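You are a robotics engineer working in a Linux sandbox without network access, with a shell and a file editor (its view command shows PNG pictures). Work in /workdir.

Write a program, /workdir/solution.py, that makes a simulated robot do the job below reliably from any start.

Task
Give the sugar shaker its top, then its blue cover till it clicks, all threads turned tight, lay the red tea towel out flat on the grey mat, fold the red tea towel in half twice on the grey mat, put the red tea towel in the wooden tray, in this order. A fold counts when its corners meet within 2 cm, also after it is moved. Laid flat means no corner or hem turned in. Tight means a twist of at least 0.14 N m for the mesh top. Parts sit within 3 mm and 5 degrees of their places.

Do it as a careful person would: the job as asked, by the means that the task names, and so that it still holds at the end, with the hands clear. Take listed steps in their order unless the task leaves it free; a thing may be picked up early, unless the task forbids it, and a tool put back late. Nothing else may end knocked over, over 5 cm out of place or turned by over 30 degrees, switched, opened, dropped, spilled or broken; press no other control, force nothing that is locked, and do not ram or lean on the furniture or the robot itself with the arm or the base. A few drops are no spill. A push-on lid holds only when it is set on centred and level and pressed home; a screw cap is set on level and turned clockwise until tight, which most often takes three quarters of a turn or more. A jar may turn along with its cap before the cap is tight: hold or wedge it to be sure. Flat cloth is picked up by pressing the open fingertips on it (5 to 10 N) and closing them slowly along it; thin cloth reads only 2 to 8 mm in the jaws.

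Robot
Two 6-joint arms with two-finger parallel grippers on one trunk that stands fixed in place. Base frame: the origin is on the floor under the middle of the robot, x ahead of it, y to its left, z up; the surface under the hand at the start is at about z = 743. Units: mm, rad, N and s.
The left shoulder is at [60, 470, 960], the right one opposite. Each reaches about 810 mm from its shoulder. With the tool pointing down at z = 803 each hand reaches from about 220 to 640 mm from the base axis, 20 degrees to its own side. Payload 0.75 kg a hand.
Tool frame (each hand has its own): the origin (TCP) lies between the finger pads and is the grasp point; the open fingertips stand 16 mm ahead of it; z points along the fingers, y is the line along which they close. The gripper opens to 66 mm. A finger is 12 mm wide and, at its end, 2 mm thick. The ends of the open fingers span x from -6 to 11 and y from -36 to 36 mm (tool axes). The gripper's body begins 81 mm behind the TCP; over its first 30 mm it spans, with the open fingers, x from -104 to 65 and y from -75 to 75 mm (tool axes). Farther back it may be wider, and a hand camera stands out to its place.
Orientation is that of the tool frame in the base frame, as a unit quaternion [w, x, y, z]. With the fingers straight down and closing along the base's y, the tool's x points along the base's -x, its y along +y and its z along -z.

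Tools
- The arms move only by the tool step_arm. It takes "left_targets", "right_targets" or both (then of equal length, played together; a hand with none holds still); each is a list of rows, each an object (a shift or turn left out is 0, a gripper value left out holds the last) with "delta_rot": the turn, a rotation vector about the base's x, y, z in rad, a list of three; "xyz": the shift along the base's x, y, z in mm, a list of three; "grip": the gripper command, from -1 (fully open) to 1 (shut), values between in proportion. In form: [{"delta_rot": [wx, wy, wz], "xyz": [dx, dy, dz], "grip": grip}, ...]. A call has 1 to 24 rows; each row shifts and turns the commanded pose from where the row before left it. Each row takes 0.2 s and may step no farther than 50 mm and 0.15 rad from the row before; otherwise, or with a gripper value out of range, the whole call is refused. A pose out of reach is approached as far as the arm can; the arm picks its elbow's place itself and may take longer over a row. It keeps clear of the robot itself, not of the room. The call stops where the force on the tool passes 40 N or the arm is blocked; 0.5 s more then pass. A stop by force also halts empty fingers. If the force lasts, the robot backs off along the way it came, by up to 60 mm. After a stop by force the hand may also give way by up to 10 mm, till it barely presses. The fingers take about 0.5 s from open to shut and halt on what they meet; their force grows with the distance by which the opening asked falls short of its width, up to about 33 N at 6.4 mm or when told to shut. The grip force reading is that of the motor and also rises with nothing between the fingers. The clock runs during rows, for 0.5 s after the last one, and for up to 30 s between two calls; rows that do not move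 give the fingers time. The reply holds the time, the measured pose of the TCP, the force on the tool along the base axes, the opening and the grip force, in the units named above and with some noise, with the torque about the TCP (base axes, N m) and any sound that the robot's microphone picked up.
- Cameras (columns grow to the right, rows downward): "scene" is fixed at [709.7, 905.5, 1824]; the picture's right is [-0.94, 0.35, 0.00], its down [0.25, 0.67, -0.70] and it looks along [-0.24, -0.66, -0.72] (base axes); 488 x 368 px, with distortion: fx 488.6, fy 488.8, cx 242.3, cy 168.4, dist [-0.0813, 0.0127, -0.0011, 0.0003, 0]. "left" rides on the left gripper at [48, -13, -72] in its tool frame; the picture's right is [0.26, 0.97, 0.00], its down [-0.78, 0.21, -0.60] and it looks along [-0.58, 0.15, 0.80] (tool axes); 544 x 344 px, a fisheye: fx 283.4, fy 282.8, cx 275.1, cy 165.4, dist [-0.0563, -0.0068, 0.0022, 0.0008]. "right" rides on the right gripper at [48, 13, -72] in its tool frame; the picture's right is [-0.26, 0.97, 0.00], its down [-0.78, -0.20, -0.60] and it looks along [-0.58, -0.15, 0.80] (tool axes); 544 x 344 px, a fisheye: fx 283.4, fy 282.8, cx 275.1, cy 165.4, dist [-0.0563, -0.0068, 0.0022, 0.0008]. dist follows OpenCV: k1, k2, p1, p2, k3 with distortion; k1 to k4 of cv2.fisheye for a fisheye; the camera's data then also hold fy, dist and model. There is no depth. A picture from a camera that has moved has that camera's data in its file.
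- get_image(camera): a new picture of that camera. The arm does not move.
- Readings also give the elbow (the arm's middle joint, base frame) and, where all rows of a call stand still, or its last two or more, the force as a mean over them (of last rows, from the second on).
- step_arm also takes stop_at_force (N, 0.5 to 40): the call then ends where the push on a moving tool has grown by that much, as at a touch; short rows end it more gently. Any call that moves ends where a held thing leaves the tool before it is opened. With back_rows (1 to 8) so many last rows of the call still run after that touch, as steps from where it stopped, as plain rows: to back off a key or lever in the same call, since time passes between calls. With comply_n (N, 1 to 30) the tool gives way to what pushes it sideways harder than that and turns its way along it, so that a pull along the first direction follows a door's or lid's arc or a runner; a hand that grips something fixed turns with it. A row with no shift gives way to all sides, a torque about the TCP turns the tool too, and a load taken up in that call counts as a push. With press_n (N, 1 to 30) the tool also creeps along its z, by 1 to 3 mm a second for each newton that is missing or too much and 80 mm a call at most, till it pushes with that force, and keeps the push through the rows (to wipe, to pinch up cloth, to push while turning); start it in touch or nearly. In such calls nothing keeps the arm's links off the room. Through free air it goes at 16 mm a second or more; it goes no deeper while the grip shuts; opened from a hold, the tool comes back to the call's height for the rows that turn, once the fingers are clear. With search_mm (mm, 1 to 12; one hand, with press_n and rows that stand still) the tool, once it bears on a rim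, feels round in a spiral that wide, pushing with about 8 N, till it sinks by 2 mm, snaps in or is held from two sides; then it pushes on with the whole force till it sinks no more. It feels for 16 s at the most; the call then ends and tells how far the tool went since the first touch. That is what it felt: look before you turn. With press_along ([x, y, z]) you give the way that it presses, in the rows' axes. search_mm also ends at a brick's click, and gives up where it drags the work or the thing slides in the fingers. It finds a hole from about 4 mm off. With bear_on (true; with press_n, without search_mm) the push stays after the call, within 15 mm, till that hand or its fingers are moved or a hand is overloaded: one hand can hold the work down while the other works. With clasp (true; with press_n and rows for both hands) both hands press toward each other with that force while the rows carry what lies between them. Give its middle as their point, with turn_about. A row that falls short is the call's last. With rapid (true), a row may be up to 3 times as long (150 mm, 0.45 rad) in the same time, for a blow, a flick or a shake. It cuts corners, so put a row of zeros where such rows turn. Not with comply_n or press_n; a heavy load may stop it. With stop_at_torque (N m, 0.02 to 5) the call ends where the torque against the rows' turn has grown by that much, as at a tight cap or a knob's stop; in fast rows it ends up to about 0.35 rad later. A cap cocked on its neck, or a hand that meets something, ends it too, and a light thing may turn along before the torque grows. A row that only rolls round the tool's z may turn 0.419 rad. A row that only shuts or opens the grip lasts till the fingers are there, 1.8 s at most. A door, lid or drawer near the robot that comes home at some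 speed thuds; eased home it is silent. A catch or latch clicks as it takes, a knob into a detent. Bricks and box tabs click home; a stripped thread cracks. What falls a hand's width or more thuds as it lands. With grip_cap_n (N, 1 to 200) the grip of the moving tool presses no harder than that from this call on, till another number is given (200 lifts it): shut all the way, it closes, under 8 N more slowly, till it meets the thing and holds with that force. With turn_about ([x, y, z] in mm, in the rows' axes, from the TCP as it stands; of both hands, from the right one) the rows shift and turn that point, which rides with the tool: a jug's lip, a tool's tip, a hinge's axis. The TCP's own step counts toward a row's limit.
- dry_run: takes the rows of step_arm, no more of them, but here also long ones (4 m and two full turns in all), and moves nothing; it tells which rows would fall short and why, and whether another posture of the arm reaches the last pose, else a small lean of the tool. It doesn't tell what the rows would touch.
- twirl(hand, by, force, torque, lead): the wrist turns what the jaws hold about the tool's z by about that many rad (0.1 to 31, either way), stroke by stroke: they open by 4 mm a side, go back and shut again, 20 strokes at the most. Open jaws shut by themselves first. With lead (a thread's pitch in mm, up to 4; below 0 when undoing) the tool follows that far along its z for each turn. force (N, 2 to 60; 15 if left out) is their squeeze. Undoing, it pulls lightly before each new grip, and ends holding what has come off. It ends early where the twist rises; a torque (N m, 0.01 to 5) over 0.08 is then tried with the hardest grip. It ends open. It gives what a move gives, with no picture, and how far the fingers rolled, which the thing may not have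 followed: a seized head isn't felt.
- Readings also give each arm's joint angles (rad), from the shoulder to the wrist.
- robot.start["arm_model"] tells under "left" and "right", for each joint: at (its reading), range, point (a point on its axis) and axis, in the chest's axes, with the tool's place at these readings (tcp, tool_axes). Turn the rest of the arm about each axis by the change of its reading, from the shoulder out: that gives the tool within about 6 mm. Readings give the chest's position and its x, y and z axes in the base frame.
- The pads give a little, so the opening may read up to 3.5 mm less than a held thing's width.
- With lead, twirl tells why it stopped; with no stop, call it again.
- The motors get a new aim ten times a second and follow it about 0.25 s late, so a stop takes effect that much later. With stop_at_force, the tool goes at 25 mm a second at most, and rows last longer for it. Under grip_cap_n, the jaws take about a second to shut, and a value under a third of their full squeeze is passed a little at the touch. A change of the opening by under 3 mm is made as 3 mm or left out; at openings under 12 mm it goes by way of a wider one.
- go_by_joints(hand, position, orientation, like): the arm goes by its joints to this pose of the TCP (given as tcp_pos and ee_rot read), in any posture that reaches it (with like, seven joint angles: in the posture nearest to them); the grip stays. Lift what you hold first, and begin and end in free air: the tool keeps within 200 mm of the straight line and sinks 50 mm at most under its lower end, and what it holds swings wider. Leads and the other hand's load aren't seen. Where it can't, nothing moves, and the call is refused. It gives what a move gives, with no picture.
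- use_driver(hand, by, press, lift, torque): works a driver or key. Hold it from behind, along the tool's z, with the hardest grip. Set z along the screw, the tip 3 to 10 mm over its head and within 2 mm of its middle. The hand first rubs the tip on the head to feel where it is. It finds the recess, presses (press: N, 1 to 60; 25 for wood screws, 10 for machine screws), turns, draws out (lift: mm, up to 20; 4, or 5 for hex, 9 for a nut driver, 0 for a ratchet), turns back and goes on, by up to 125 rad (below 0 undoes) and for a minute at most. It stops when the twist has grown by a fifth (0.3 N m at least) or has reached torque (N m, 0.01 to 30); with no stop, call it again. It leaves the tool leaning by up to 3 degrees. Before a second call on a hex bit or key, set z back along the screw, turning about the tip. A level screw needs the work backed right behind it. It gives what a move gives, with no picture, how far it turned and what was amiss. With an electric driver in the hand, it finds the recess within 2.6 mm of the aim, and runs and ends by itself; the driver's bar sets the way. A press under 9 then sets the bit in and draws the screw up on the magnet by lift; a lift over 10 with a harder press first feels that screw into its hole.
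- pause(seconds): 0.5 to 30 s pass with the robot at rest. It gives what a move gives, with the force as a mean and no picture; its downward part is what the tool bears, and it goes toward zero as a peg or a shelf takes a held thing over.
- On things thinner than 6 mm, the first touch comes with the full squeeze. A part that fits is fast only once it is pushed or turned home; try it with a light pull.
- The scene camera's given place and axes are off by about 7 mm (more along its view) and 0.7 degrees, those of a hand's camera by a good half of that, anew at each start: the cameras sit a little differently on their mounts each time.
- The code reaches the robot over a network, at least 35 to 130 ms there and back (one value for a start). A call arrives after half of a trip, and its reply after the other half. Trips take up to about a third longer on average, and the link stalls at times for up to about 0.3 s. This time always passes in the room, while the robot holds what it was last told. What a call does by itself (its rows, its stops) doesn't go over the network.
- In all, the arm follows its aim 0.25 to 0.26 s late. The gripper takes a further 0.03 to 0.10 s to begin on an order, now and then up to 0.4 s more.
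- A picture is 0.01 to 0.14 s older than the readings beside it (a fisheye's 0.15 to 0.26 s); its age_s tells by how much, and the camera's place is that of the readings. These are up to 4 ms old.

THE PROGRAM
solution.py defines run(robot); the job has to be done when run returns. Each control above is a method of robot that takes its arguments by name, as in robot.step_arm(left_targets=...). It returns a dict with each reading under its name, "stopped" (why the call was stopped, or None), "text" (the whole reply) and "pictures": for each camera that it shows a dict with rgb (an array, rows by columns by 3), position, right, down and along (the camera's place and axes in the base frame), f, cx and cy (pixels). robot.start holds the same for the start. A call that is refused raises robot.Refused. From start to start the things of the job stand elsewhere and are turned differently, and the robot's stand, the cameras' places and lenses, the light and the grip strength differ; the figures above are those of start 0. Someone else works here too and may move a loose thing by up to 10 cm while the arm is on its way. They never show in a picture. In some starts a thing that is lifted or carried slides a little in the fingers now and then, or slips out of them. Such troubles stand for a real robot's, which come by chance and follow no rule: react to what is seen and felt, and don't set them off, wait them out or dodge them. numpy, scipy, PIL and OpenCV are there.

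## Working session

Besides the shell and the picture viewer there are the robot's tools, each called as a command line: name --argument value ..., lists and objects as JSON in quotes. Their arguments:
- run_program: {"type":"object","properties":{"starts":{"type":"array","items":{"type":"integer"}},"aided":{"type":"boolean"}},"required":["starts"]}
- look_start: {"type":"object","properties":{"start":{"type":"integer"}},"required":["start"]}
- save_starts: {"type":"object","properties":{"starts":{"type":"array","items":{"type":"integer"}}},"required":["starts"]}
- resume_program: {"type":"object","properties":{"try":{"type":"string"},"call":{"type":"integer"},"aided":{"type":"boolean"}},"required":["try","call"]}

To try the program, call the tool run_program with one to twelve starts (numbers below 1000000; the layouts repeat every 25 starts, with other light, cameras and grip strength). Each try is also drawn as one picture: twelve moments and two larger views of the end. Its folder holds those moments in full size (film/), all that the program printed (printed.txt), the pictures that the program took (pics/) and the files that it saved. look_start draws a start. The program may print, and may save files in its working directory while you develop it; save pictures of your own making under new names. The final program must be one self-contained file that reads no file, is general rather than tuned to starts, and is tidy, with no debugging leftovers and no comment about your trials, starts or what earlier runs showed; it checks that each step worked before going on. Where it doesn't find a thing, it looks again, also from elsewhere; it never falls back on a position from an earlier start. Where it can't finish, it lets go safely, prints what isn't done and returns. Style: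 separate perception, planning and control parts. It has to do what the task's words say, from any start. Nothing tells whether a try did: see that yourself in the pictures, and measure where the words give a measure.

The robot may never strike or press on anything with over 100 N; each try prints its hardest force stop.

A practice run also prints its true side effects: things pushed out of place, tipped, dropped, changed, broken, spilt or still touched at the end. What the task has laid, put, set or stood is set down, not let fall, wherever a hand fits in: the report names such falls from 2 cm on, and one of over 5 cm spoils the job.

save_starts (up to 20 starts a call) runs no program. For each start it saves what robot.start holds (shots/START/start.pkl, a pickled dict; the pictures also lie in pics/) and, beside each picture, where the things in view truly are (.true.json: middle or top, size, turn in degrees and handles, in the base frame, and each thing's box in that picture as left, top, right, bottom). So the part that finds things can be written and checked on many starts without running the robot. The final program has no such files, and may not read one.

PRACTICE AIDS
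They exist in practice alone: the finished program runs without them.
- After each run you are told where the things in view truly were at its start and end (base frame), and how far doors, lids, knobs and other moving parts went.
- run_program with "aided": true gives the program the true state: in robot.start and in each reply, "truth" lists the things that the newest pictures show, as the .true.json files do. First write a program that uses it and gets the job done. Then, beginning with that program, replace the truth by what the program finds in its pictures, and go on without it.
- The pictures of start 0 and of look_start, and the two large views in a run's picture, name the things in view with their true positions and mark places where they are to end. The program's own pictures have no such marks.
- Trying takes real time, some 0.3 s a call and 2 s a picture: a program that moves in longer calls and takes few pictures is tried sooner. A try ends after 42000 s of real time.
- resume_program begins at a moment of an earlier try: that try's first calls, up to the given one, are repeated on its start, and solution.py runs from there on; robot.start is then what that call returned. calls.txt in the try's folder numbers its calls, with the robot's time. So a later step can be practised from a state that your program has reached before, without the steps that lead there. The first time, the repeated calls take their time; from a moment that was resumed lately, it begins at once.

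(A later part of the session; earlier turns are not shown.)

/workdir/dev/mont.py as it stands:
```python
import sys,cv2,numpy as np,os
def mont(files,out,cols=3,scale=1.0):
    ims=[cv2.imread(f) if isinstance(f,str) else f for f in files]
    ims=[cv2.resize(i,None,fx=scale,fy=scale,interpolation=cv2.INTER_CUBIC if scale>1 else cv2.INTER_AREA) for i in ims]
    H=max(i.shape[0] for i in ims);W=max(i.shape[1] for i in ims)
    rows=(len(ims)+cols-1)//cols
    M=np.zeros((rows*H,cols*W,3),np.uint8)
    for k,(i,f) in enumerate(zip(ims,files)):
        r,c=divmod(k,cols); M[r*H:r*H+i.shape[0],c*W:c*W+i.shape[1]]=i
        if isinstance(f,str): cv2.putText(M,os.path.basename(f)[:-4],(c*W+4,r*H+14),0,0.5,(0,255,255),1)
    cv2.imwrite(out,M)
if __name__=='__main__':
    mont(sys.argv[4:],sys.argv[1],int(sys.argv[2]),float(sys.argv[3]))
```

run_program --starts '[1026,1027,1028,1029,1030,1031,1032,1033,1034,1035,1036,1037]'

```text
start 1026: the program ran to its end; ended at 1829 s after 1107 calls; force stops 0; side effects: none; picture: runs/142_start1026/film.png
truly, at the start (base frame, mm): shaker can middle [684.0, -273.0, 781.0], turned -67.0 degrees; mesh top middle [651.0, -395.0, 750.0], turned -125.0 degrees; blue cover middle [712.0, 243.0, 746.0], turned -71.0 degrees; red tea towel middle [428.0, 441.0, 762.0], its own corners [[390.0, 416.0, 742.0], [424.0, 328.0, 741.0], [496.0, 342.0, 770.0], [512.0, 543.0, 741.0]], 26% lying open; grey mat top [443.0, 40.0, 743.0], turned -90.0 degrees; linen tray top [411.0, -356.0, 745.0], turned -89.0 degrees; wooden tray middle [411.0, -356.0, 752.0], turned -89.0 degrees
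truly, at the end (base frame, mm): shaker can middle [684.0, -274.0, 781.0], turned -74.0 degrees; mesh top middle [684.0, -274.0, 822.0], turned 56.0 degrees; blue cover middle [684.0, -274.0, 831.0], turned -118.0 degrees; red tea towel middle [429.0, -355.0, 750.0], its own corners [[359.0, -265.0, 746.0], [355.0, -264.0, 748.0], [348.0, -269.0, 753.0], [353.0, -262.0, 751.0]], 26% lying open; grey mat top [443.0, 40.0, 743.0], turned -90.0 degrees; linen tray top [411.0, -356.0, 745.0], turned -89.0 degrees; wooden tray middle [411.0, -356.0, 752.0], turned -89.0 degrees
Setback: the folded towel bulges as over a corner that is turned in
Setback: the folded towel does not lie square
Setback: the folded towel's corners do not meet

start 1027: the program ran to its end; ended at 1699 s after 1027 calls; force stops 0; side effects: none; picture: runs/142_start1027/film.png
truly, at the start (base frame, mm): shaker can middle [715.0, -313.0, 781.0], turned -80.0 degrees; mesh top middle [632.0, -450.0, 750.0], turned -73.0 degrees; blue cover middle [704.0, 202.0, 746.0], turned -128.0 degrees; red tea towel middle [428.0, 341.0, 762.0], its own corners [[390.0, 315.0, 742.0], [424.0, 227.0, 741.0], [496.0, 242.0, 770.0], [512.0, 443.0, 741.0]], 26% lying open; grey mat top [443.0, -60.0, 743.0], turned -90.0 degrees; linen tray top [414.0, -475.0, 745.0], turned -89.0 degrees; tea towel middle [68.0, 948.0, 913.0], its own corners [[-46.0, 781.0, 911.0], [-41.0, 783.0, 913.0], [-42.0, 790.0, 914.0], [-42.0, 794.0, 916.0]], 26% lying open; wooden tray middle [414.0, -475.0, 752.0], turned -89.0 degrees
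truly, at the end (base frame, mm): shaker can middle [718.0, -313.0, 781.0], turned -85.0 degrees; mesh top middle [718.0, -313.0, 822.0], turned 113.0 degrees; blue cover middle [718.0, -313.0, 832.0], turned -172.0 degrees; red tea towel middle [411.0, -487.0, 749.0], its own corners [[312.0, -425.0, 749.0], [320.0, -421.0, 750.0], [310.0, -418.0, 746.0], [311.0, -418.0, 748.0]], 26% lying open; grey mat top [443.0, -60.0, 743.0], turned -90.0 degrees; linen tray top [415.0, -476.0, 745.0], turned -89.0 degrees; wooden tray middle [415.0, -476.0, 752.0], turned -89.0 degrees
Setback: the shaker can is not where it was
Setback: the folded towel's corners do not meet
Setback: the folded towel's corners do not meet
Setback: the folded towel bulges as over a corner that is turned in

start 1028: the program ran to its end; ended at 3522 s after 1970 calls; force stops 0; side effects: none; picture: runs/142_start1028/film.png
truly, at the start (base frame, mm): shaker can middle [628.0, -388.0, 781.0], turned -90.0 degrees; mesh top middle [660.0, -479.0, 750.0], turned -121.0 degrees; blue cover middle [702.0, 242.0, 746.0], turned -70.0 degrees; red tea towel middle [428.0, 341.0, 762.0], its own corners [[390.0, 316.0, 742.0], [424.0, 228.0, 741.0], [496.0, 242.0, 770.0], [512.0, 443.0, 741.0]], 26% lying open; grey mat top [443.0, -60.0, 743.0], turned -90.0 degrees; linen tray top [422.0, -446.0, 745.0], turned -89.0 degrees; tea towel middle [68.0, 948.0, 913.0], its own corners [[-46.0, 781.0, 911.0], [-41.0, 783.0, 913.0], [-42.0, 790.0, 914.0], [-42.0, 794.0, 916.0]], 26% lying open; wooden tray middle [422.0, -446.0, 752.0], turned -89.0 degrees
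truly, at the end (base frame, mm): shaker can middle [627.0, -387.0, 781.0], turned -107.0 degrees; mesh top middle [627.0, -387.0, 822.0], turned 23.0 degrees; blue cover middle [627.0, -388.0, 832.0], turned -123.0 degrees; red tea towel middle [428.0, -446.0, 749.0], its own corners [[342.0, -363.0, 746.0], [342.0, -362.0, 748.0], [336.0, -375.0, 750.0], [340.0, -371.0, 750.0]], 27% lying open; grey mat top [443.0, -60.0, 743.0], turned -90.0 degrees; linen tray top [427.0, -448.0, 745.0], turned -89.0 degrees; wooden tray middle [427.0, -448.0, 752.0], turned -89.0 degrees
Setback: the mesh top is not where it was
Setback: the towel did not open
Setback: the folded towel bulges as over a corner that is turned in
Setback: the towel did not open
Setback: the folded towel bulges as over a corner that is turned in
Setback: the folded towel's corners do not meet
Setback: the folded towel's corners do not meet
Setback: the folded towel bulges as over a corner that is turned in
Setback: the towel did not open
Setback: the hanging towel's lowest corner was not seen
Setback: the towel did not open
Setback: the folded towel's corners do not meet

start 1029: the program ran to its end; ended at 877 s after 552 calls; force stops 0; side effects: none; picture: runs/142_start1029/film.png
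truly, at the start (base frame, mm): shaker can middle [657.0, -384.0, 781.0], turned -100.0 degrees; mesh top middle [618.0, -460.0, 750.0], turned -96.0 degrees; blue cover middle [580.0, 264.0, 746.0], turned -94.0 degrees; red tea towel middle [428.0, 341.0, 762.0], its own corners [[390.0, 315.0, 742.0], [424.0, 227.0, 741.0], [496.0, 242.0, 770.0], [512.0, 443.0, 741.0]], 26% lying open; grey mat top [443.0, -60.0, 743.0], turned -90.0 degrees; linen tray top [414.0, -473.0, 745.0], turned -92.0 degrees; tea towel middle [68.0, 948.0, 913.0], its own corners [[-46.0, 781.0, 911.0], [-41.0, 783.0, 913.0], [-42.0, 790.0, 914.0], [-42.0, 794.0, 916.0]], 26% lying open; wooden tray middle [414.0, -473.0, 752.0], turned -92.0 degrees
truly, at the end (base frame, mm): shaker can middle [656.0, -385.0, 781.0], turned -117.0 degrees; mesh top middle [656.0, -385.0, 822.0], turned 93.0 degrees; blue cover middle [656.0, -385.0, 832.0], turned 170.0 degrees; red tea towel middle [403.0, -477.0, 749.0], its own corners [[303.0, -415.0, 750.0], [310.0, -411.0, 752.0], [307.0, -405.0, 746.0], [307.0, -405.0, 748.0]], 27% lying open; grey mat top [443.0, -60.0, 743.0], turned -90.0 degrees; linen tray top [414.0, -473.0, 745.0], turned -92.0 degrees; wooden tray middle [414.0, -473.0, 752.0], turned -92.0 degrees
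Setback: the mesh top slipped out of the fingers

start 1030: the program ran to its end; ended at 5098 s after 2915 calls; force stops 0; side effects: none; picture: runs/142_start1030/film.png
truly, at the start (base frame, mm): shaker can middle [658.0, -365.0, 781.0], turned -97.0 degrees; mesh top middle [626.0, -484.0, 750.0], turned -113.0 degrees; blue cover middle [661.0, 194.0, 746.0], turned -85.0 degrees; red tea towel middle [428.0, 341.0, 762.0], its own corners [[390.0, 315.0, 742.0], [424.0, 227.0, 741.0], [496.0, 242.0, 770.0], [512.0, 443.0, 741.0]], 26% lying open; grey mat top [443.0, -60.0, 743.0], turned -90.0 degrees; linen tray top [414.0, -457.0, 745.0], turned -94.0 degrees; wooden tray middle [414.0, -457.0, 752.0], turned -94.0 degrees
truly, at the end (base frame, mm): shaker can middle [660.0, -365.0, 781.0], turned -107.0 degrees; mesh top middle [660.0, -365.0, 822.0], turned 62.0 degrees; blue cover middle [660.0, -365.0, 831.0], turned -172.0 degrees; red tea towel middle [430.0, -467.0, 750.0], its own corners [[348.0, -389.0, 746.0], [345.0, -391.0, 753.0], [345.0, -387.0, 756.0], [348.0, -387.0, 757.0]], 25% lying open; grey mat top [443.0, -60.0, 743.0], turned -90.0 degrees; linen tray top [414.0, -457.0, 745.0], turned -94.0 degrees; wooden tray middle [414.0, -457.0, 752.0], turned -94.0 degrees
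Setback: the shaker can is not where it was
Setback: the folded towel's corners do not meet
Setback: the towel did not open
Setback: the towel slipped out of the fingers
Setback: the towel did not open
Setback: the towel did not come to lie flat
Setback: the folded towel's corners do not meet
Setback: the folded towel's corners do not meet
Setback: the hanging towel's lowest corner was not seen
Setback: the hanging towel's lowest corner was not seen
Setback: the towel did not open
Setback: the fingers did not get the corner of the folded towel
Setback: the hanging towel's lowest corner was missed
Setback: the towel did not come to lie flat
Setback: the folded towel bulges as over a corner that is turned in

start 1031: the program ran to its end; ended at 347 s after 222 calls; force stops 0; side effects: none; picture: runs/142_start1031/film.png
truly, at the start (base frame, mm): shaker can middle [650.0, -357.0, 781.0], turned -68.0 degrees; mesh top middle [637.0, -458.0, 750.0], turned -71.0 degrees; blue cover middle [563.0, 267.0, 746.0], turned -122.0 degrees; red tea towel middle [428.0, 341.0, 762.0], its own corners [[390.0, 315.0, 742.0], [424.0, 227.0, 741.0], [496.0, 242.0, 770.0], [512.0, 443.0, 741.0]], 26% lying open; grey mat top [443.0, -60.0, 743.0], turned -90.0 degrees; linen tray top [409.0, -456.0, 745.0], turned -93.0 degrees; tea towel middle [68.0, 948.0, 913.0], its own corners [[-46.0, 781.0, 911.0], [-41.0, 783.0, 913.0], [-42.0, 790.0, 914.0], [-42.0, 794.0, 916.0]], 26% lying open; wooden tray middle [409.0, -456.0, 752.0], turned -93.0 degrees
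truly, at the end (base frame, mm): shaker can middle [406.0, -173.0, 770.0], turned -41.0 degrees; mesh top middle [637.0, -458.0, 750.0], turned -71.0 degrees; blue cover middle [563.0, 267.0, 746.0], turned -122.0 degrees; red tea towel middle [428.0, 341.0, 762.0], its own corners [[390.0, 315.0, 742.0], [424.0, 227.0, 741.0], [496.0, 242.0, 770.0], [512.0, 443.0, 741.0]], 26% lying open; grey mat top [443.0, -60.0, 743.0], turned -90.0 degrees; linen tray top [409.0, -456.0, 745.0], turned -93.0 degrees; wooden tray middle [409.0, -456.0, 752.0], turned -93.0 degrees
Setback: the shaker can is not where it was
Setback: the shaker can slipped out of the fingers
Setback: the shaker can slipped out of the fingers
Setback: the shaker can was not found
Setback: the shaker can was not found
Stopped: the shaker can was not found
Not done: give the sugar shaker its top and its cover
Not done: lay out and fold the red tea towel and put it in the tray

start 1032: the program ran to its end; ended at 1008 s after 602 calls; force stops 0; side effects: none; picture: runs/142_start1032/film.png
truly, at the start (base frame, mm): shaker can middle [717.0, -346.0, 781.0], turned -123.0 degrees; mesh top middle [654.0, -431.0, 750.0], turned -84.0 degrees; blue cover middle [570.0, 299.0, 746.0], turned -76.0 degrees; red tea towel middle [428.0, 341.0, 762.0], its own corners [[390.0, 315.0, 742.0], [424.0, 227.0, 741.0], [496.0, 242.0, 770.0], [512.0, 443.0, 741.0]], 26% lying open; grey mat top [443.0, -60.0, 743.0], turned -90.0 degrees; linen tray top [402.0, -469.0, 745.0], turned -86.0 degrees; wooden tray middle [402.0, -469.0, 752.0], turned -86.0 degrees
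truly, at the end (base frame, mm): shaker can middle [722.0, -345.0, 781.0], turned -155.0 degrees; mesh top middle [722.0, -345.0, 822.0], turned 72.0 degrees; blue cover middle [722.0, -345.0, 831.0], turned -167.0 degrees; red tea towel middle [383.0, -480.0, 750.0], its own corners [[273.0, -427.0, 746.0], [274.0, -429.0, 750.0], [278.0, -436.0, 751.0], [281.0, -432.0, 751.0]], 26% lying open; grey mat top [443.0, -60.0, 743.0], turned -90.0 degrees; linen tray top [402.0, -469.0, 745.0], turned -86.0 degrees; wooden tray middle [402.0, -469.0, 752.0], turned -86.0 degrees
Setback: the folded towel's corners do not meet

start 1033: the program ran to its end; ended at 608 s after 391 calls; force stops 0; side effects: none; picture: runs/142_start1033/film.png
truly, at the start (base frame, mm): shaker can middle [701.0, -293.0, 781.0], turned -64.0 degrees; mesh top middle [610.0, -383.0, 750.0], turned -90.0 degrees; blue cover middle [600.0, 270.0, 746.0], turned -71.0 degrees; red tea towel middle [428.0, 341.0, 762.0], its own corners [[390.0, 315.0, 742.0], [424.0, 227.0, 741.0], [496.0, 242.0, 770.0], [512.0, 443.0, 741.0]], 26% lying open; grey mat top [443.0, -60.0, 743.0], turned -90.0 degrees; linen tray top [403.0, -449.0, 745.0], turned -90.0 degrees; wooden tray middle [403.0, -449.0, 752.0], turned -90.0 degrees
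truly, at the end (base frame, mm): shaker can middle [701.0, -297.0, 781.0], turned -75.0 degrees; mesh top middle [701.0, -297.0, 822.0], turned -47.0 degrees; blue cover middle [701.0, -297.0, 831.0], turned -157.0 degrees; red tea towel middle [419.0, -461.0, 749.0], its own corners [[340.0, -377.0, 753.0], [339.0, -374.0, 752.0], [339.0, -373.0, 750.0], [342.0, -373.0, 746.0]], 26% lying open; grey mat top [443.0, -60.0, 743.0], turned -90.0 degrees; linen tray top [403.0, -449.0, 745.0], turned -90.0 degrees; wooden tray middle [403.0, -449.0, 752.0], turned -90.0 degrees

start 1034: the program ran to its end; ended at 958 s after 589 calls; force stops 0; side effects: none; picture: runs/142_start1034/film.png
truly, at the start (base frame, mm): shaker can middle [617.0, -393.0, 781.0], turned -74.0 degrees; mesh top middle [700.0, -420.0, 750.0], turned -77.0 degrees; blue cover middle [665.0, 281.0, 746.0], turned -110.0 degrees; red tea towel middle [428.0, 341.0, 762.0], its own corners [[390.0, 315.0, 742.0], [424.0, 227.0, 741.0], [496.0, 242.0, 770.0], [512.0, 443.0, 741.0]], 26% lying open; grey mat top [443.0, -60.0, 743.0], turned -90.0 degrees; linen tray top [403.0, -433.0, 745.0], turned -90.0 degrees; tea towel middle [68.0, 948.0, 913.0], its own corners [[-46.0, 781.0, 911.0], [-41.0, 783.0, 913.0], [-42.0, 790.0, 914.0], [-42.0, 794.0, 916.0]], 26% lying open; wooden tray middle [403.0, -433.0, 752.0], turned -90.0 degrees
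truly, at the end (base frame, mm): shaker can middle [617.0, -394.0, 781.0], turned -102.0 degrees; mesh top middle [617.0, -394.0, 822.0], turned 79.0 degrees; blue cover middle [617.0, -394.0, 831.0], turned 153.0 degrees; red tea towel middle [414.0, -437.0, 749.0], its own corners [[328.0, -357.0, 751.0], [333.0, -354.0, 757.0], [331.0, -353.0, 746.0], [331.0, -352.0, 748.0]], 26% lying open; grey mat top [443.0, -60.0, 743.0], turned -90.0 degrees; linen tray top [408.0, -435.0, 745.0], turned -90.0 degrees; wooden tray middle [408.0, -435.0, 752.0], turned -90.0 degrees
Setback: the mesh top slid in the fingers
Setback: the folded towel's corners do not meet

start 1035: the program ran to its end; ended at 588 s after 376 calls; force stops 0; side effects: none; picture: runs/142_start1035/film.png
truly, at the start (base frame, mm): shaker can middle [690.0, -367.0, 781.0], turned -113.0 degrees; mesh top middle [706.0, -465.0, 750.0], turned -90.0 degrees; blue cover middle [607.0, 295.0, 746.0], turned -61.0 degrees; red tea towel middle [428.0, 341.0, 762.0], its own corners [[390.0, 316.0, 742.0], [424.0, 228.0, 741.0], [496.0, 242.0, 770.0], [512.0, 443.0, 741.0]], 26% lying open; grey mat top [443.0, -60.0, 743.0], turned -90.0 degrees; linen tray top [409.0, -473.0, 745.0], turned -100.0 degrees; wooden tray middle [409.0, -473.0, 752.0], turned -100.0 degrees; tea towel middle [68.0, 948.0, 913.0], its own corners [[-46.0, 781.0, 911.0], [-41.0, 783.0, 913.0], [-42.0, 790.0, 914.0], [-42.0, 794.0, 916.0]], 26% lying open
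truly, at the end (base frame, mm): shaker can middle [693.0, -367.0, 781.0], turned -139.0 degrees; mesh top middle [693.0, -367.0, 822.0], turned 74.0 degrees; blue cover middle [693.0, -367.0, 832.0], turned -151.0 degrees; red tea towel middle [419.0, -474.0, 749.0], its own corners [[342.0, -383.0, 749.0], [346.0, -380.0, 750.0], [348.0, -381.0, 746.0], [350.0, -379.0, 748.0]], 26% lying open; grey mat top [443.0, -60.0, 743.0], turned -90.0 degrees; linen tray top [409.0, -473.0, 745.0], turned -99.0 degrees; wooden tray middle [409.0, -473.0, 752.0], turned -99.0 degrees

start 1036: the program ran to its end; ended at 6565 s after 3807 calls; force stops 0; side effects: none; picture: runs/142_start1036/film.png
truly, at the start (base frame, mm): shaker can middle [625.0, -351.0, 781.0], turned -95.0 degrees; mesh top middle [605.0, -514.0, 750.0], turned -123.0 degrees; blue cover middle [568.0, 251.0, 746.0], turned -97.0 degrees; red tea towel middle [428.0, 341.0, 762.0], its own corners [[390.0, 315.0, 742.0], [424.0, 227.0, 741.0], [496.0, 242.0, 770.0], [512.0, 443.0, 741.0]], 26% lying open; grey mat top [443.0, -60.0, 743.0], turned -90.0 degrees; linen tray top [408.0, -452.0, 745.0], turned -91.0 degrees; tea towel middle [68.0, 948.0, 913.0], its own corners [[-46.0, 781.0, 911.0], [-41.0, 783.0, 913.0], [-42.0, 790.0, 914.0], [-42.0, 794.0, 916.0]], 26% lying open; wooden tray middle [408.0, -452.0, 752.0], turned -91.0 degrees
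truly, at the end (base frame, mm): shaker can middle [625.0, -352.0, 781.0], turned -125.0 degrees; mesh top middle [625.0, -352.0, 822.0], turned 33.0 degrees; blue cover middle [625.0, -352.0, 831.0], turned 177.0 degrees; red tea towel middle [408.0, -472.0, 750.0], its own corners [[307.0, -400.0, 746.0], [309.0, -401.0, 748.0], [307.0, -420.0, 755.0], [314.0, -418.0, 761.0]], 26% lying open; grey mat top [443.0, -60.0, 743.0], turned -90.0 degrees; linen tray top [410.0, -452.0, 745.0], turned -91.0 degrees; wooden tray middle [410.0, -452.0, 752.0], turned -91.0 degrees; tea towel middle [68.0, 948.0, 913.0], its own corners [[-46.0, 781.0, 911.0], [-41.0, 783.0, 913.0], [-42.0, 790.0, 914.0], [-42.0, 794.0, 916.0]], 26% lying open
Setback: the folded towel bulges as over a corner that is turned in
Setback: the towel did not open
Setback: the folded towel bulges as over a corner that is turned in
Setback: the hanging towel's lowest corner was not seen
Setback: the folded towel does not lie square
Setback: the folded towel's corners do not meet
Setback: the folded towel's corners do not meet
Setback: the right arm did not get where it was sent
Setback: the towel did not open
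Setback: the towel did not open
Setback: the towel did not open
Setback: the folded towel bulges as over a corner that is turned in
Setback: the towel did not open
Setback: the folded towel does not lie within the tray
Setback: the towel did not open
Setback: the towel did not come to lie flat
Setback: the first fold did not come out square
Setback: the folded towel's corners do not meet
Setback: the towel did not come to lie flat
Setback: the folded towel's corners do not meet
Stopped: the folded towel's corners do not meet
Not done: lay out and fold the red tea towel and put it in the tray

start 1037: the program ran to its end; ended at 3572 s after 2330 calls; force stops 0; side effects: shaker cover is still touched; picture: runs/142_start1037/film.png
truly, at the start (base frame, mm): shaker can middle [699.0, -238.0, 781.0], turned -120.0 degrees; mesh top middle [630.0, -412.0, 750.0], turned -67.0 degrees; blue cover middle [736.0, 317.0, 746.0], turned -56.0 degrees; red tea towel middle [428.0, 441.0, 762.0], its own corners [[390.0, 416.0, 742.0], [424.0, 328.0, 741.0], [496.0, 342.0, 770.0], [512.0, 543.0, 741.0]], 26% lying open; grey mat top [443.0, 40.0, 743.0], turned -90.0 degrees; linen tray top [407.0, -376.0, 745.0], turned -85.0 degrees; wooden tray middle [407.0, -376.0, 752.0], turned -85.0 degrees
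truly, at the end (base frame, mm): shaker can middle [700.0, -238.0, 781.0], turned -144.0 degrees; mesh top middle [700.0, -238.0, 822.0], turned 142.0 degrees; blue cover middle [86.0, 32.0, 168.0], turned -63.0 degrees; red tea towel middle [428.0, 441.0, 762.0], its own corners [[390.0, 416.0, 742.0], [424.0, 328.0, 741.0], [496.0, 342.0, 770.0], [512.0, 543.0, 741.0]], 26% lying open; grey mat top [443.0, 40.0, 743.0], turned -90.0 degrees; linen tray top [407.0, -376.0, 745.0], turned -85.0 degrees; wooden tray middle [407.0, -376.0, 752.0], turned -85.0 degrees
Setback: the blue cover did not click
Setback: the blue cover was not found
Setback: the blue cover was not found
Setback: the blue cover was not found
Setback: the blue cover was not found
Setback: the blue cover was not found
Setback: the blue cover was not found
Setback: the blue cover was not found
Setback: the blue cover was not found
Setback: the blue cover was not found
Setback: the blue cover was not found
Setback: the blue cover was not found
Setback: the blue cover was not found
Setback: the blue cover was not found
Setback: the blue cover was not found
Setback: the blue cover was not found
Setback: the blue cover was not found
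Setback: the blue cover was not found
Setback: the blue cover was not found
Setback: the blue cover was not found
Setback: the blue cover was not found
Setback: the blue cover was not found
Setback: the blue cover was not found
Setback: the blue cover was not found
Setback: the blue cover was not found
Setback: the blue cover was not found
Setback: the blue cover was not found
Setback: the blue cover was not found
Setback: the blue cover was not found
Setback: the blue cover was not found
Setback: the blue cover was not found
Setback: the blue cover was not found
Setback: the blue cover was not found
Setback: the blue cover was not found
Setback: the blue cover was not found
Setback: the blue cover was not found
Setback: the blue cover was not found
Setback: the blue cover was not found
Setback: the blue cover was not found
Setback: the blue cover was not found
Setback: the blue cover was not found
Setback: the blue cover was not found
Setback: the blue cover was not found
Stopped: the blue cover was not found
Not done: give the sugar shaker its top and its cover
Not done: lay out and fold the red tea towel and put it in the tray
```

```bash
cd /workdir; cat dev/vp.py; ls runs/142_start1037/pics | grep png | head -60 | tr '\n' ' '; echo; ls runs/142_start1031/pics | grep png | tr '\n' ' '; echo; sed -n '175,235p' runs/142_start1037/calls.txt | tr '\n' ';'; for s in 1026 1027 1028 1029 1030 1032 1033 1034 1035 1036 1037; do stat -c "%y %n" runs/142_start$s/film.png; done
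```

```text
import sys,glob,cv2,os,re
from mont import mont
ims=[]
for a in sys.argv[3:]:
    run,lo,hi=a.split(':')
    fs=sorted([(int(os.path.basename(f).split('_')[0]),f) for f in glob.glob(f'/workdir/runs/{run}/pics/*.png')])
    for n,f in fs:
        if int(lo)<=n<=int(hi):
            im=cv2.imread(f); t=os.path.basename(f)[:-4]
            cv2.putText(im,t,(4,18),0,0.7,(0,0,0),3); cv2.putText(im,t,(4,18),0,0.7,(0,255,255),1); ims.append(im)
mont(ims,'/workdir/view/a.png',int(sys.argv[1]),float(sys.argv[2]))
000_left.png 000_right.png 000_scene.png 003_scene.png 005_left.png 006_right.png 009_left.png 010_right.png 013_left.png 014_right.png 016_left.png 017_right.png 020_left.png 021_right.png 023_left.png 024_right.png 026_left.png 027_right.png 032_scene.png 035_right.png 037_right.png 041_right.png 045_right.png 050_right.png 058_right.png 061_right.png 065_right.png 072_right.png 077_right.png 086_right.png 090_right.png 095_right.png 097_right.png 1001_left.png 1003_left.png 1006_right.png 1008_right.png 100_right.png 1011_left.png 1013_left.png 1016_right.png 1018_right.png 1021_left.png 1023_left.png 1025_left.png 1027_left.png 1030_right.png 1032_right.png 1036_left.png 1038_left.png 1040_left.png 1042_left.png 1045_right.png 1047_right.png 1050_scene.png 1052_right.png 1054_right.png 1057_left.png 1059_left.png 1062_right.png 
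000_left.png 000_right.png 000_scene.png 003_scene.png 005_left.png 006_right.png 009_left.png 010_right.png 012_left.png 013_right.png 016_left.png 017_right.png 019_left.png 020_right.png 022_left.png 023_right.png 026_left.png 027_right.png 031_scene.png 034_right.png 036_right.png 039_right.png 041_right.png 045_right.png 048_right.png 051_right.png 054_right.png 058_right.png 066_right.png 069_right.png 071_right.png 074_right.png 077_right.png 082_right.png 091_right.png 093_right.png 096_right.png 098_right.png 100_right.png 103_right.png 105_right.png 108_right.png 111_scene.png 114_right.png 116_right.png 118_right.png 121_right.png 124_left.png 127_left.png 130_right.png 133_right.png 136_left.png 139_left.png 141_left.png 143_left.png 147_right.png 149_right.png 151_right.png 154_right.png 157_left.png 159_left.png 162_left.png 164_left.png 167_right.png 170_right.png 173_left.png 175_left.png 177_left.png 180_left.png 183_right.png 185_right.png 187_right.png 190_right.png 192_right.png 194_right.png 196_right.png 199_right.png 202_scene.png 204_right.png 206_right.png 209_right.png 211_right.png 214_left.png 216_left.png 220_right.png 222_right.png 225_left.png 228_left.png 230_left.png 232_left.png 235_right.png 237_right.png 240_right.png 242_right.png 245_left.png 247_left.png 249_left.png 251_left.png 255_right.png 257_right.png 
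175 253.4 s step_arm;176 253.5 s get_image;177 257.0 s step_arm;178 257.1 s get_image;179 259.2 s step_arm;180 259.3 s get_image;181 262.2 s step_arm;182 265.6 s step_arm;183 265.7 s get_image;184 267.8 s step_arm;185 267.9 s get_image;186 271.3 s step_arm;187 272.4 s pause;188 272.5 s get_image;189 275.9 s step_arm;190 276.1 s get_image;191 278.1 s step_arm;192 278.2 s get_image;193 280.8 s step_arm;194 283.8 s step_arm;195 283.9 s get_image;196 286.0 s step_arm;197 286.1 s get_image;198 288.8 s step_arm;199 292.4 s step_arm;200 292.6 s get_image;201 294.6 s step_arm;202 294.7 s get_image;203 297.6 s step_arm;204 301.1 s step_arm;205 301.3 s get_image;206 303.4 s step_arm;207 303.5 s get_image;208 306.4 s step_arm;209 309.3 s step_arm;210 309.4 s get_image;211 311.4 s step_arm;212 311.6 s get_image;213 314.0 s step_arm;214 316.8 s step_arm;215 316.9 s get_image;216 319.0 s step_arm;217 319.2 s get_image;218 321.4 s step_arm;219 324.3 s step_arm;220 324.4 s get_image;221 326.5 s step_arm;222 326.6 s get_image;223 329.3 s step_arm;224 332.6 s step_arm;225 332.7 s get_image;226 334.8 s step_arm;227 334.9 s get_image;228 337.1 s step_arm;229 339.1 s step_arm;230 339.2 s get_image;231 341.3 s step_arm;232 341.4 s get_image;233 343.3 s step_arm;234 345.8 s step_arm;235 345.9 s get_image;1970-01-01 00:00:00.000000000 +0000 runs/142_start1026/film.png
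1970-01-01 00:00:00.000000000 +0000 runs/142_start1027/film.png
1970-01-01 00:00:00.000000000 +0000 runs/142_start1028/film.png
1970-01-01 00:00:00.000000000 +0000 runs/142_start1029/film.png
1970-01-01 00:00:00.000000000 +0000 runs/142_start1030/film.png
1970-01-01 00:00:00.000000000 +0000 runs/142_start1032/film.png
1970-01-01 00:00:00.000000000 +0000 runs/142_start1033/film.png
1970-01-01 00:00:00.000000000 +0000 runs/142_start1034/film.png
1970-01-01 00:00:00.000000000 +0000 runs/142_start1035/film.png
1970-01-01 00:00:00.000000000 +0000 runs/142_start1036/film.png
1970-01-01 00:00:00.000000000 +0000 runs/142_start1037/film.png
```

```bash
cd /workdir/dev; python3 vp.py 4 0.7 142_start1037:135:185; cp ../view/a.png ../view/b.png; python3 vp.py 4 0.6 142_start1031:45:108; sed -n '140,176p' ../runs/142_start1037/calls.txt | tr '\n' ';'; echo; sed -n '44,90p' ../runs/142_start1031/calls.txt | tr '\n' ';'
```

```text
140 210.2 s step_arm;141 210.3 s get_image;142 211.7 s step_arm;143 213.1 s step_arm;144 213.2 s get_image;145 214.6 s step_arm;146 216.6 s step_arm;147 218.8 s step_arm;148 218.9 s get_image;149 221.2 s step_arm;150 221.3 s get_image;151 223.5 s step_arm;152 223.6 s get_image;153 225.2 s step_arm;154 226.2 s step_arm;155 227.7 s step_arm;156 228.5 s step_arm;157 230.2 s step_arm;158 231.6 s step_arm;159 231.7 s get_image;160 233.1 s step_arm;161 234.3 s step_arm;162 235.6 s step_arm;163 236.8 s step_arm;164 238.4 s step_arm;165 240.1 s step_arm;166 241.7 s step_arm;167 243.3 s step_arm;168 245.0 s step_arm;169 245.8 s step_arm;170 246.8 s step_arm;171 247.9 s step_arm;172 249.2 s step_arm;173 251.2 s step_arm;174 251.3 s get_image;175 253.4 s step_arm;176 253.5 s get_image;
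44 60.8 s step_arm;45 62.6 s step_arm;46 62.6 s get_image;47 63.9 s step_arm;48 65.5 s step_arm;49 65.6 s get_image;50 66.8 s step_arm;51 67.8 s step_arm;52 70.3 s step_arm;53 71.5 s step_arm;54 72.7 s step_arm;55 74.3 s step_arm;56 74.4 s get_image;57 76.4 s step_arm;58 76.4 s get_image;59 80.1 s step_arm;60 80.2 s get_image;61 82.2 s step_arm;62 82.2 s get_image;63 84.9 s step_arm;64 86.7 s step_arm;65 86.8 s get_image;66 88.0 s step_arm;67 89.2 s step_arm;68 90.8 s step_arm;69 90.9 s get_image;70 92.1 s step_arm;71 93.3 s step_arm;72 97.2 s step_arm;73 98.4 s step_arm;74 99.6 s step_arm;75 101.2 s step_arm;76 101.2 s get_image;77 103.2 s step_arm;78 103.3 s get_image;79 107.6 s step_arm;80 107.7 s get_image;81 109.7 s step_arm;82 109.7 s get_image;83 112.7 s step_arm;84 112.8 s get_image;85 114.8 s step_arm;86 114.9 s get_image;87 118.8 s step_arm;88 118.9 s get_image;89 120.9 s step_arm;90 121.0 s get_image;
```

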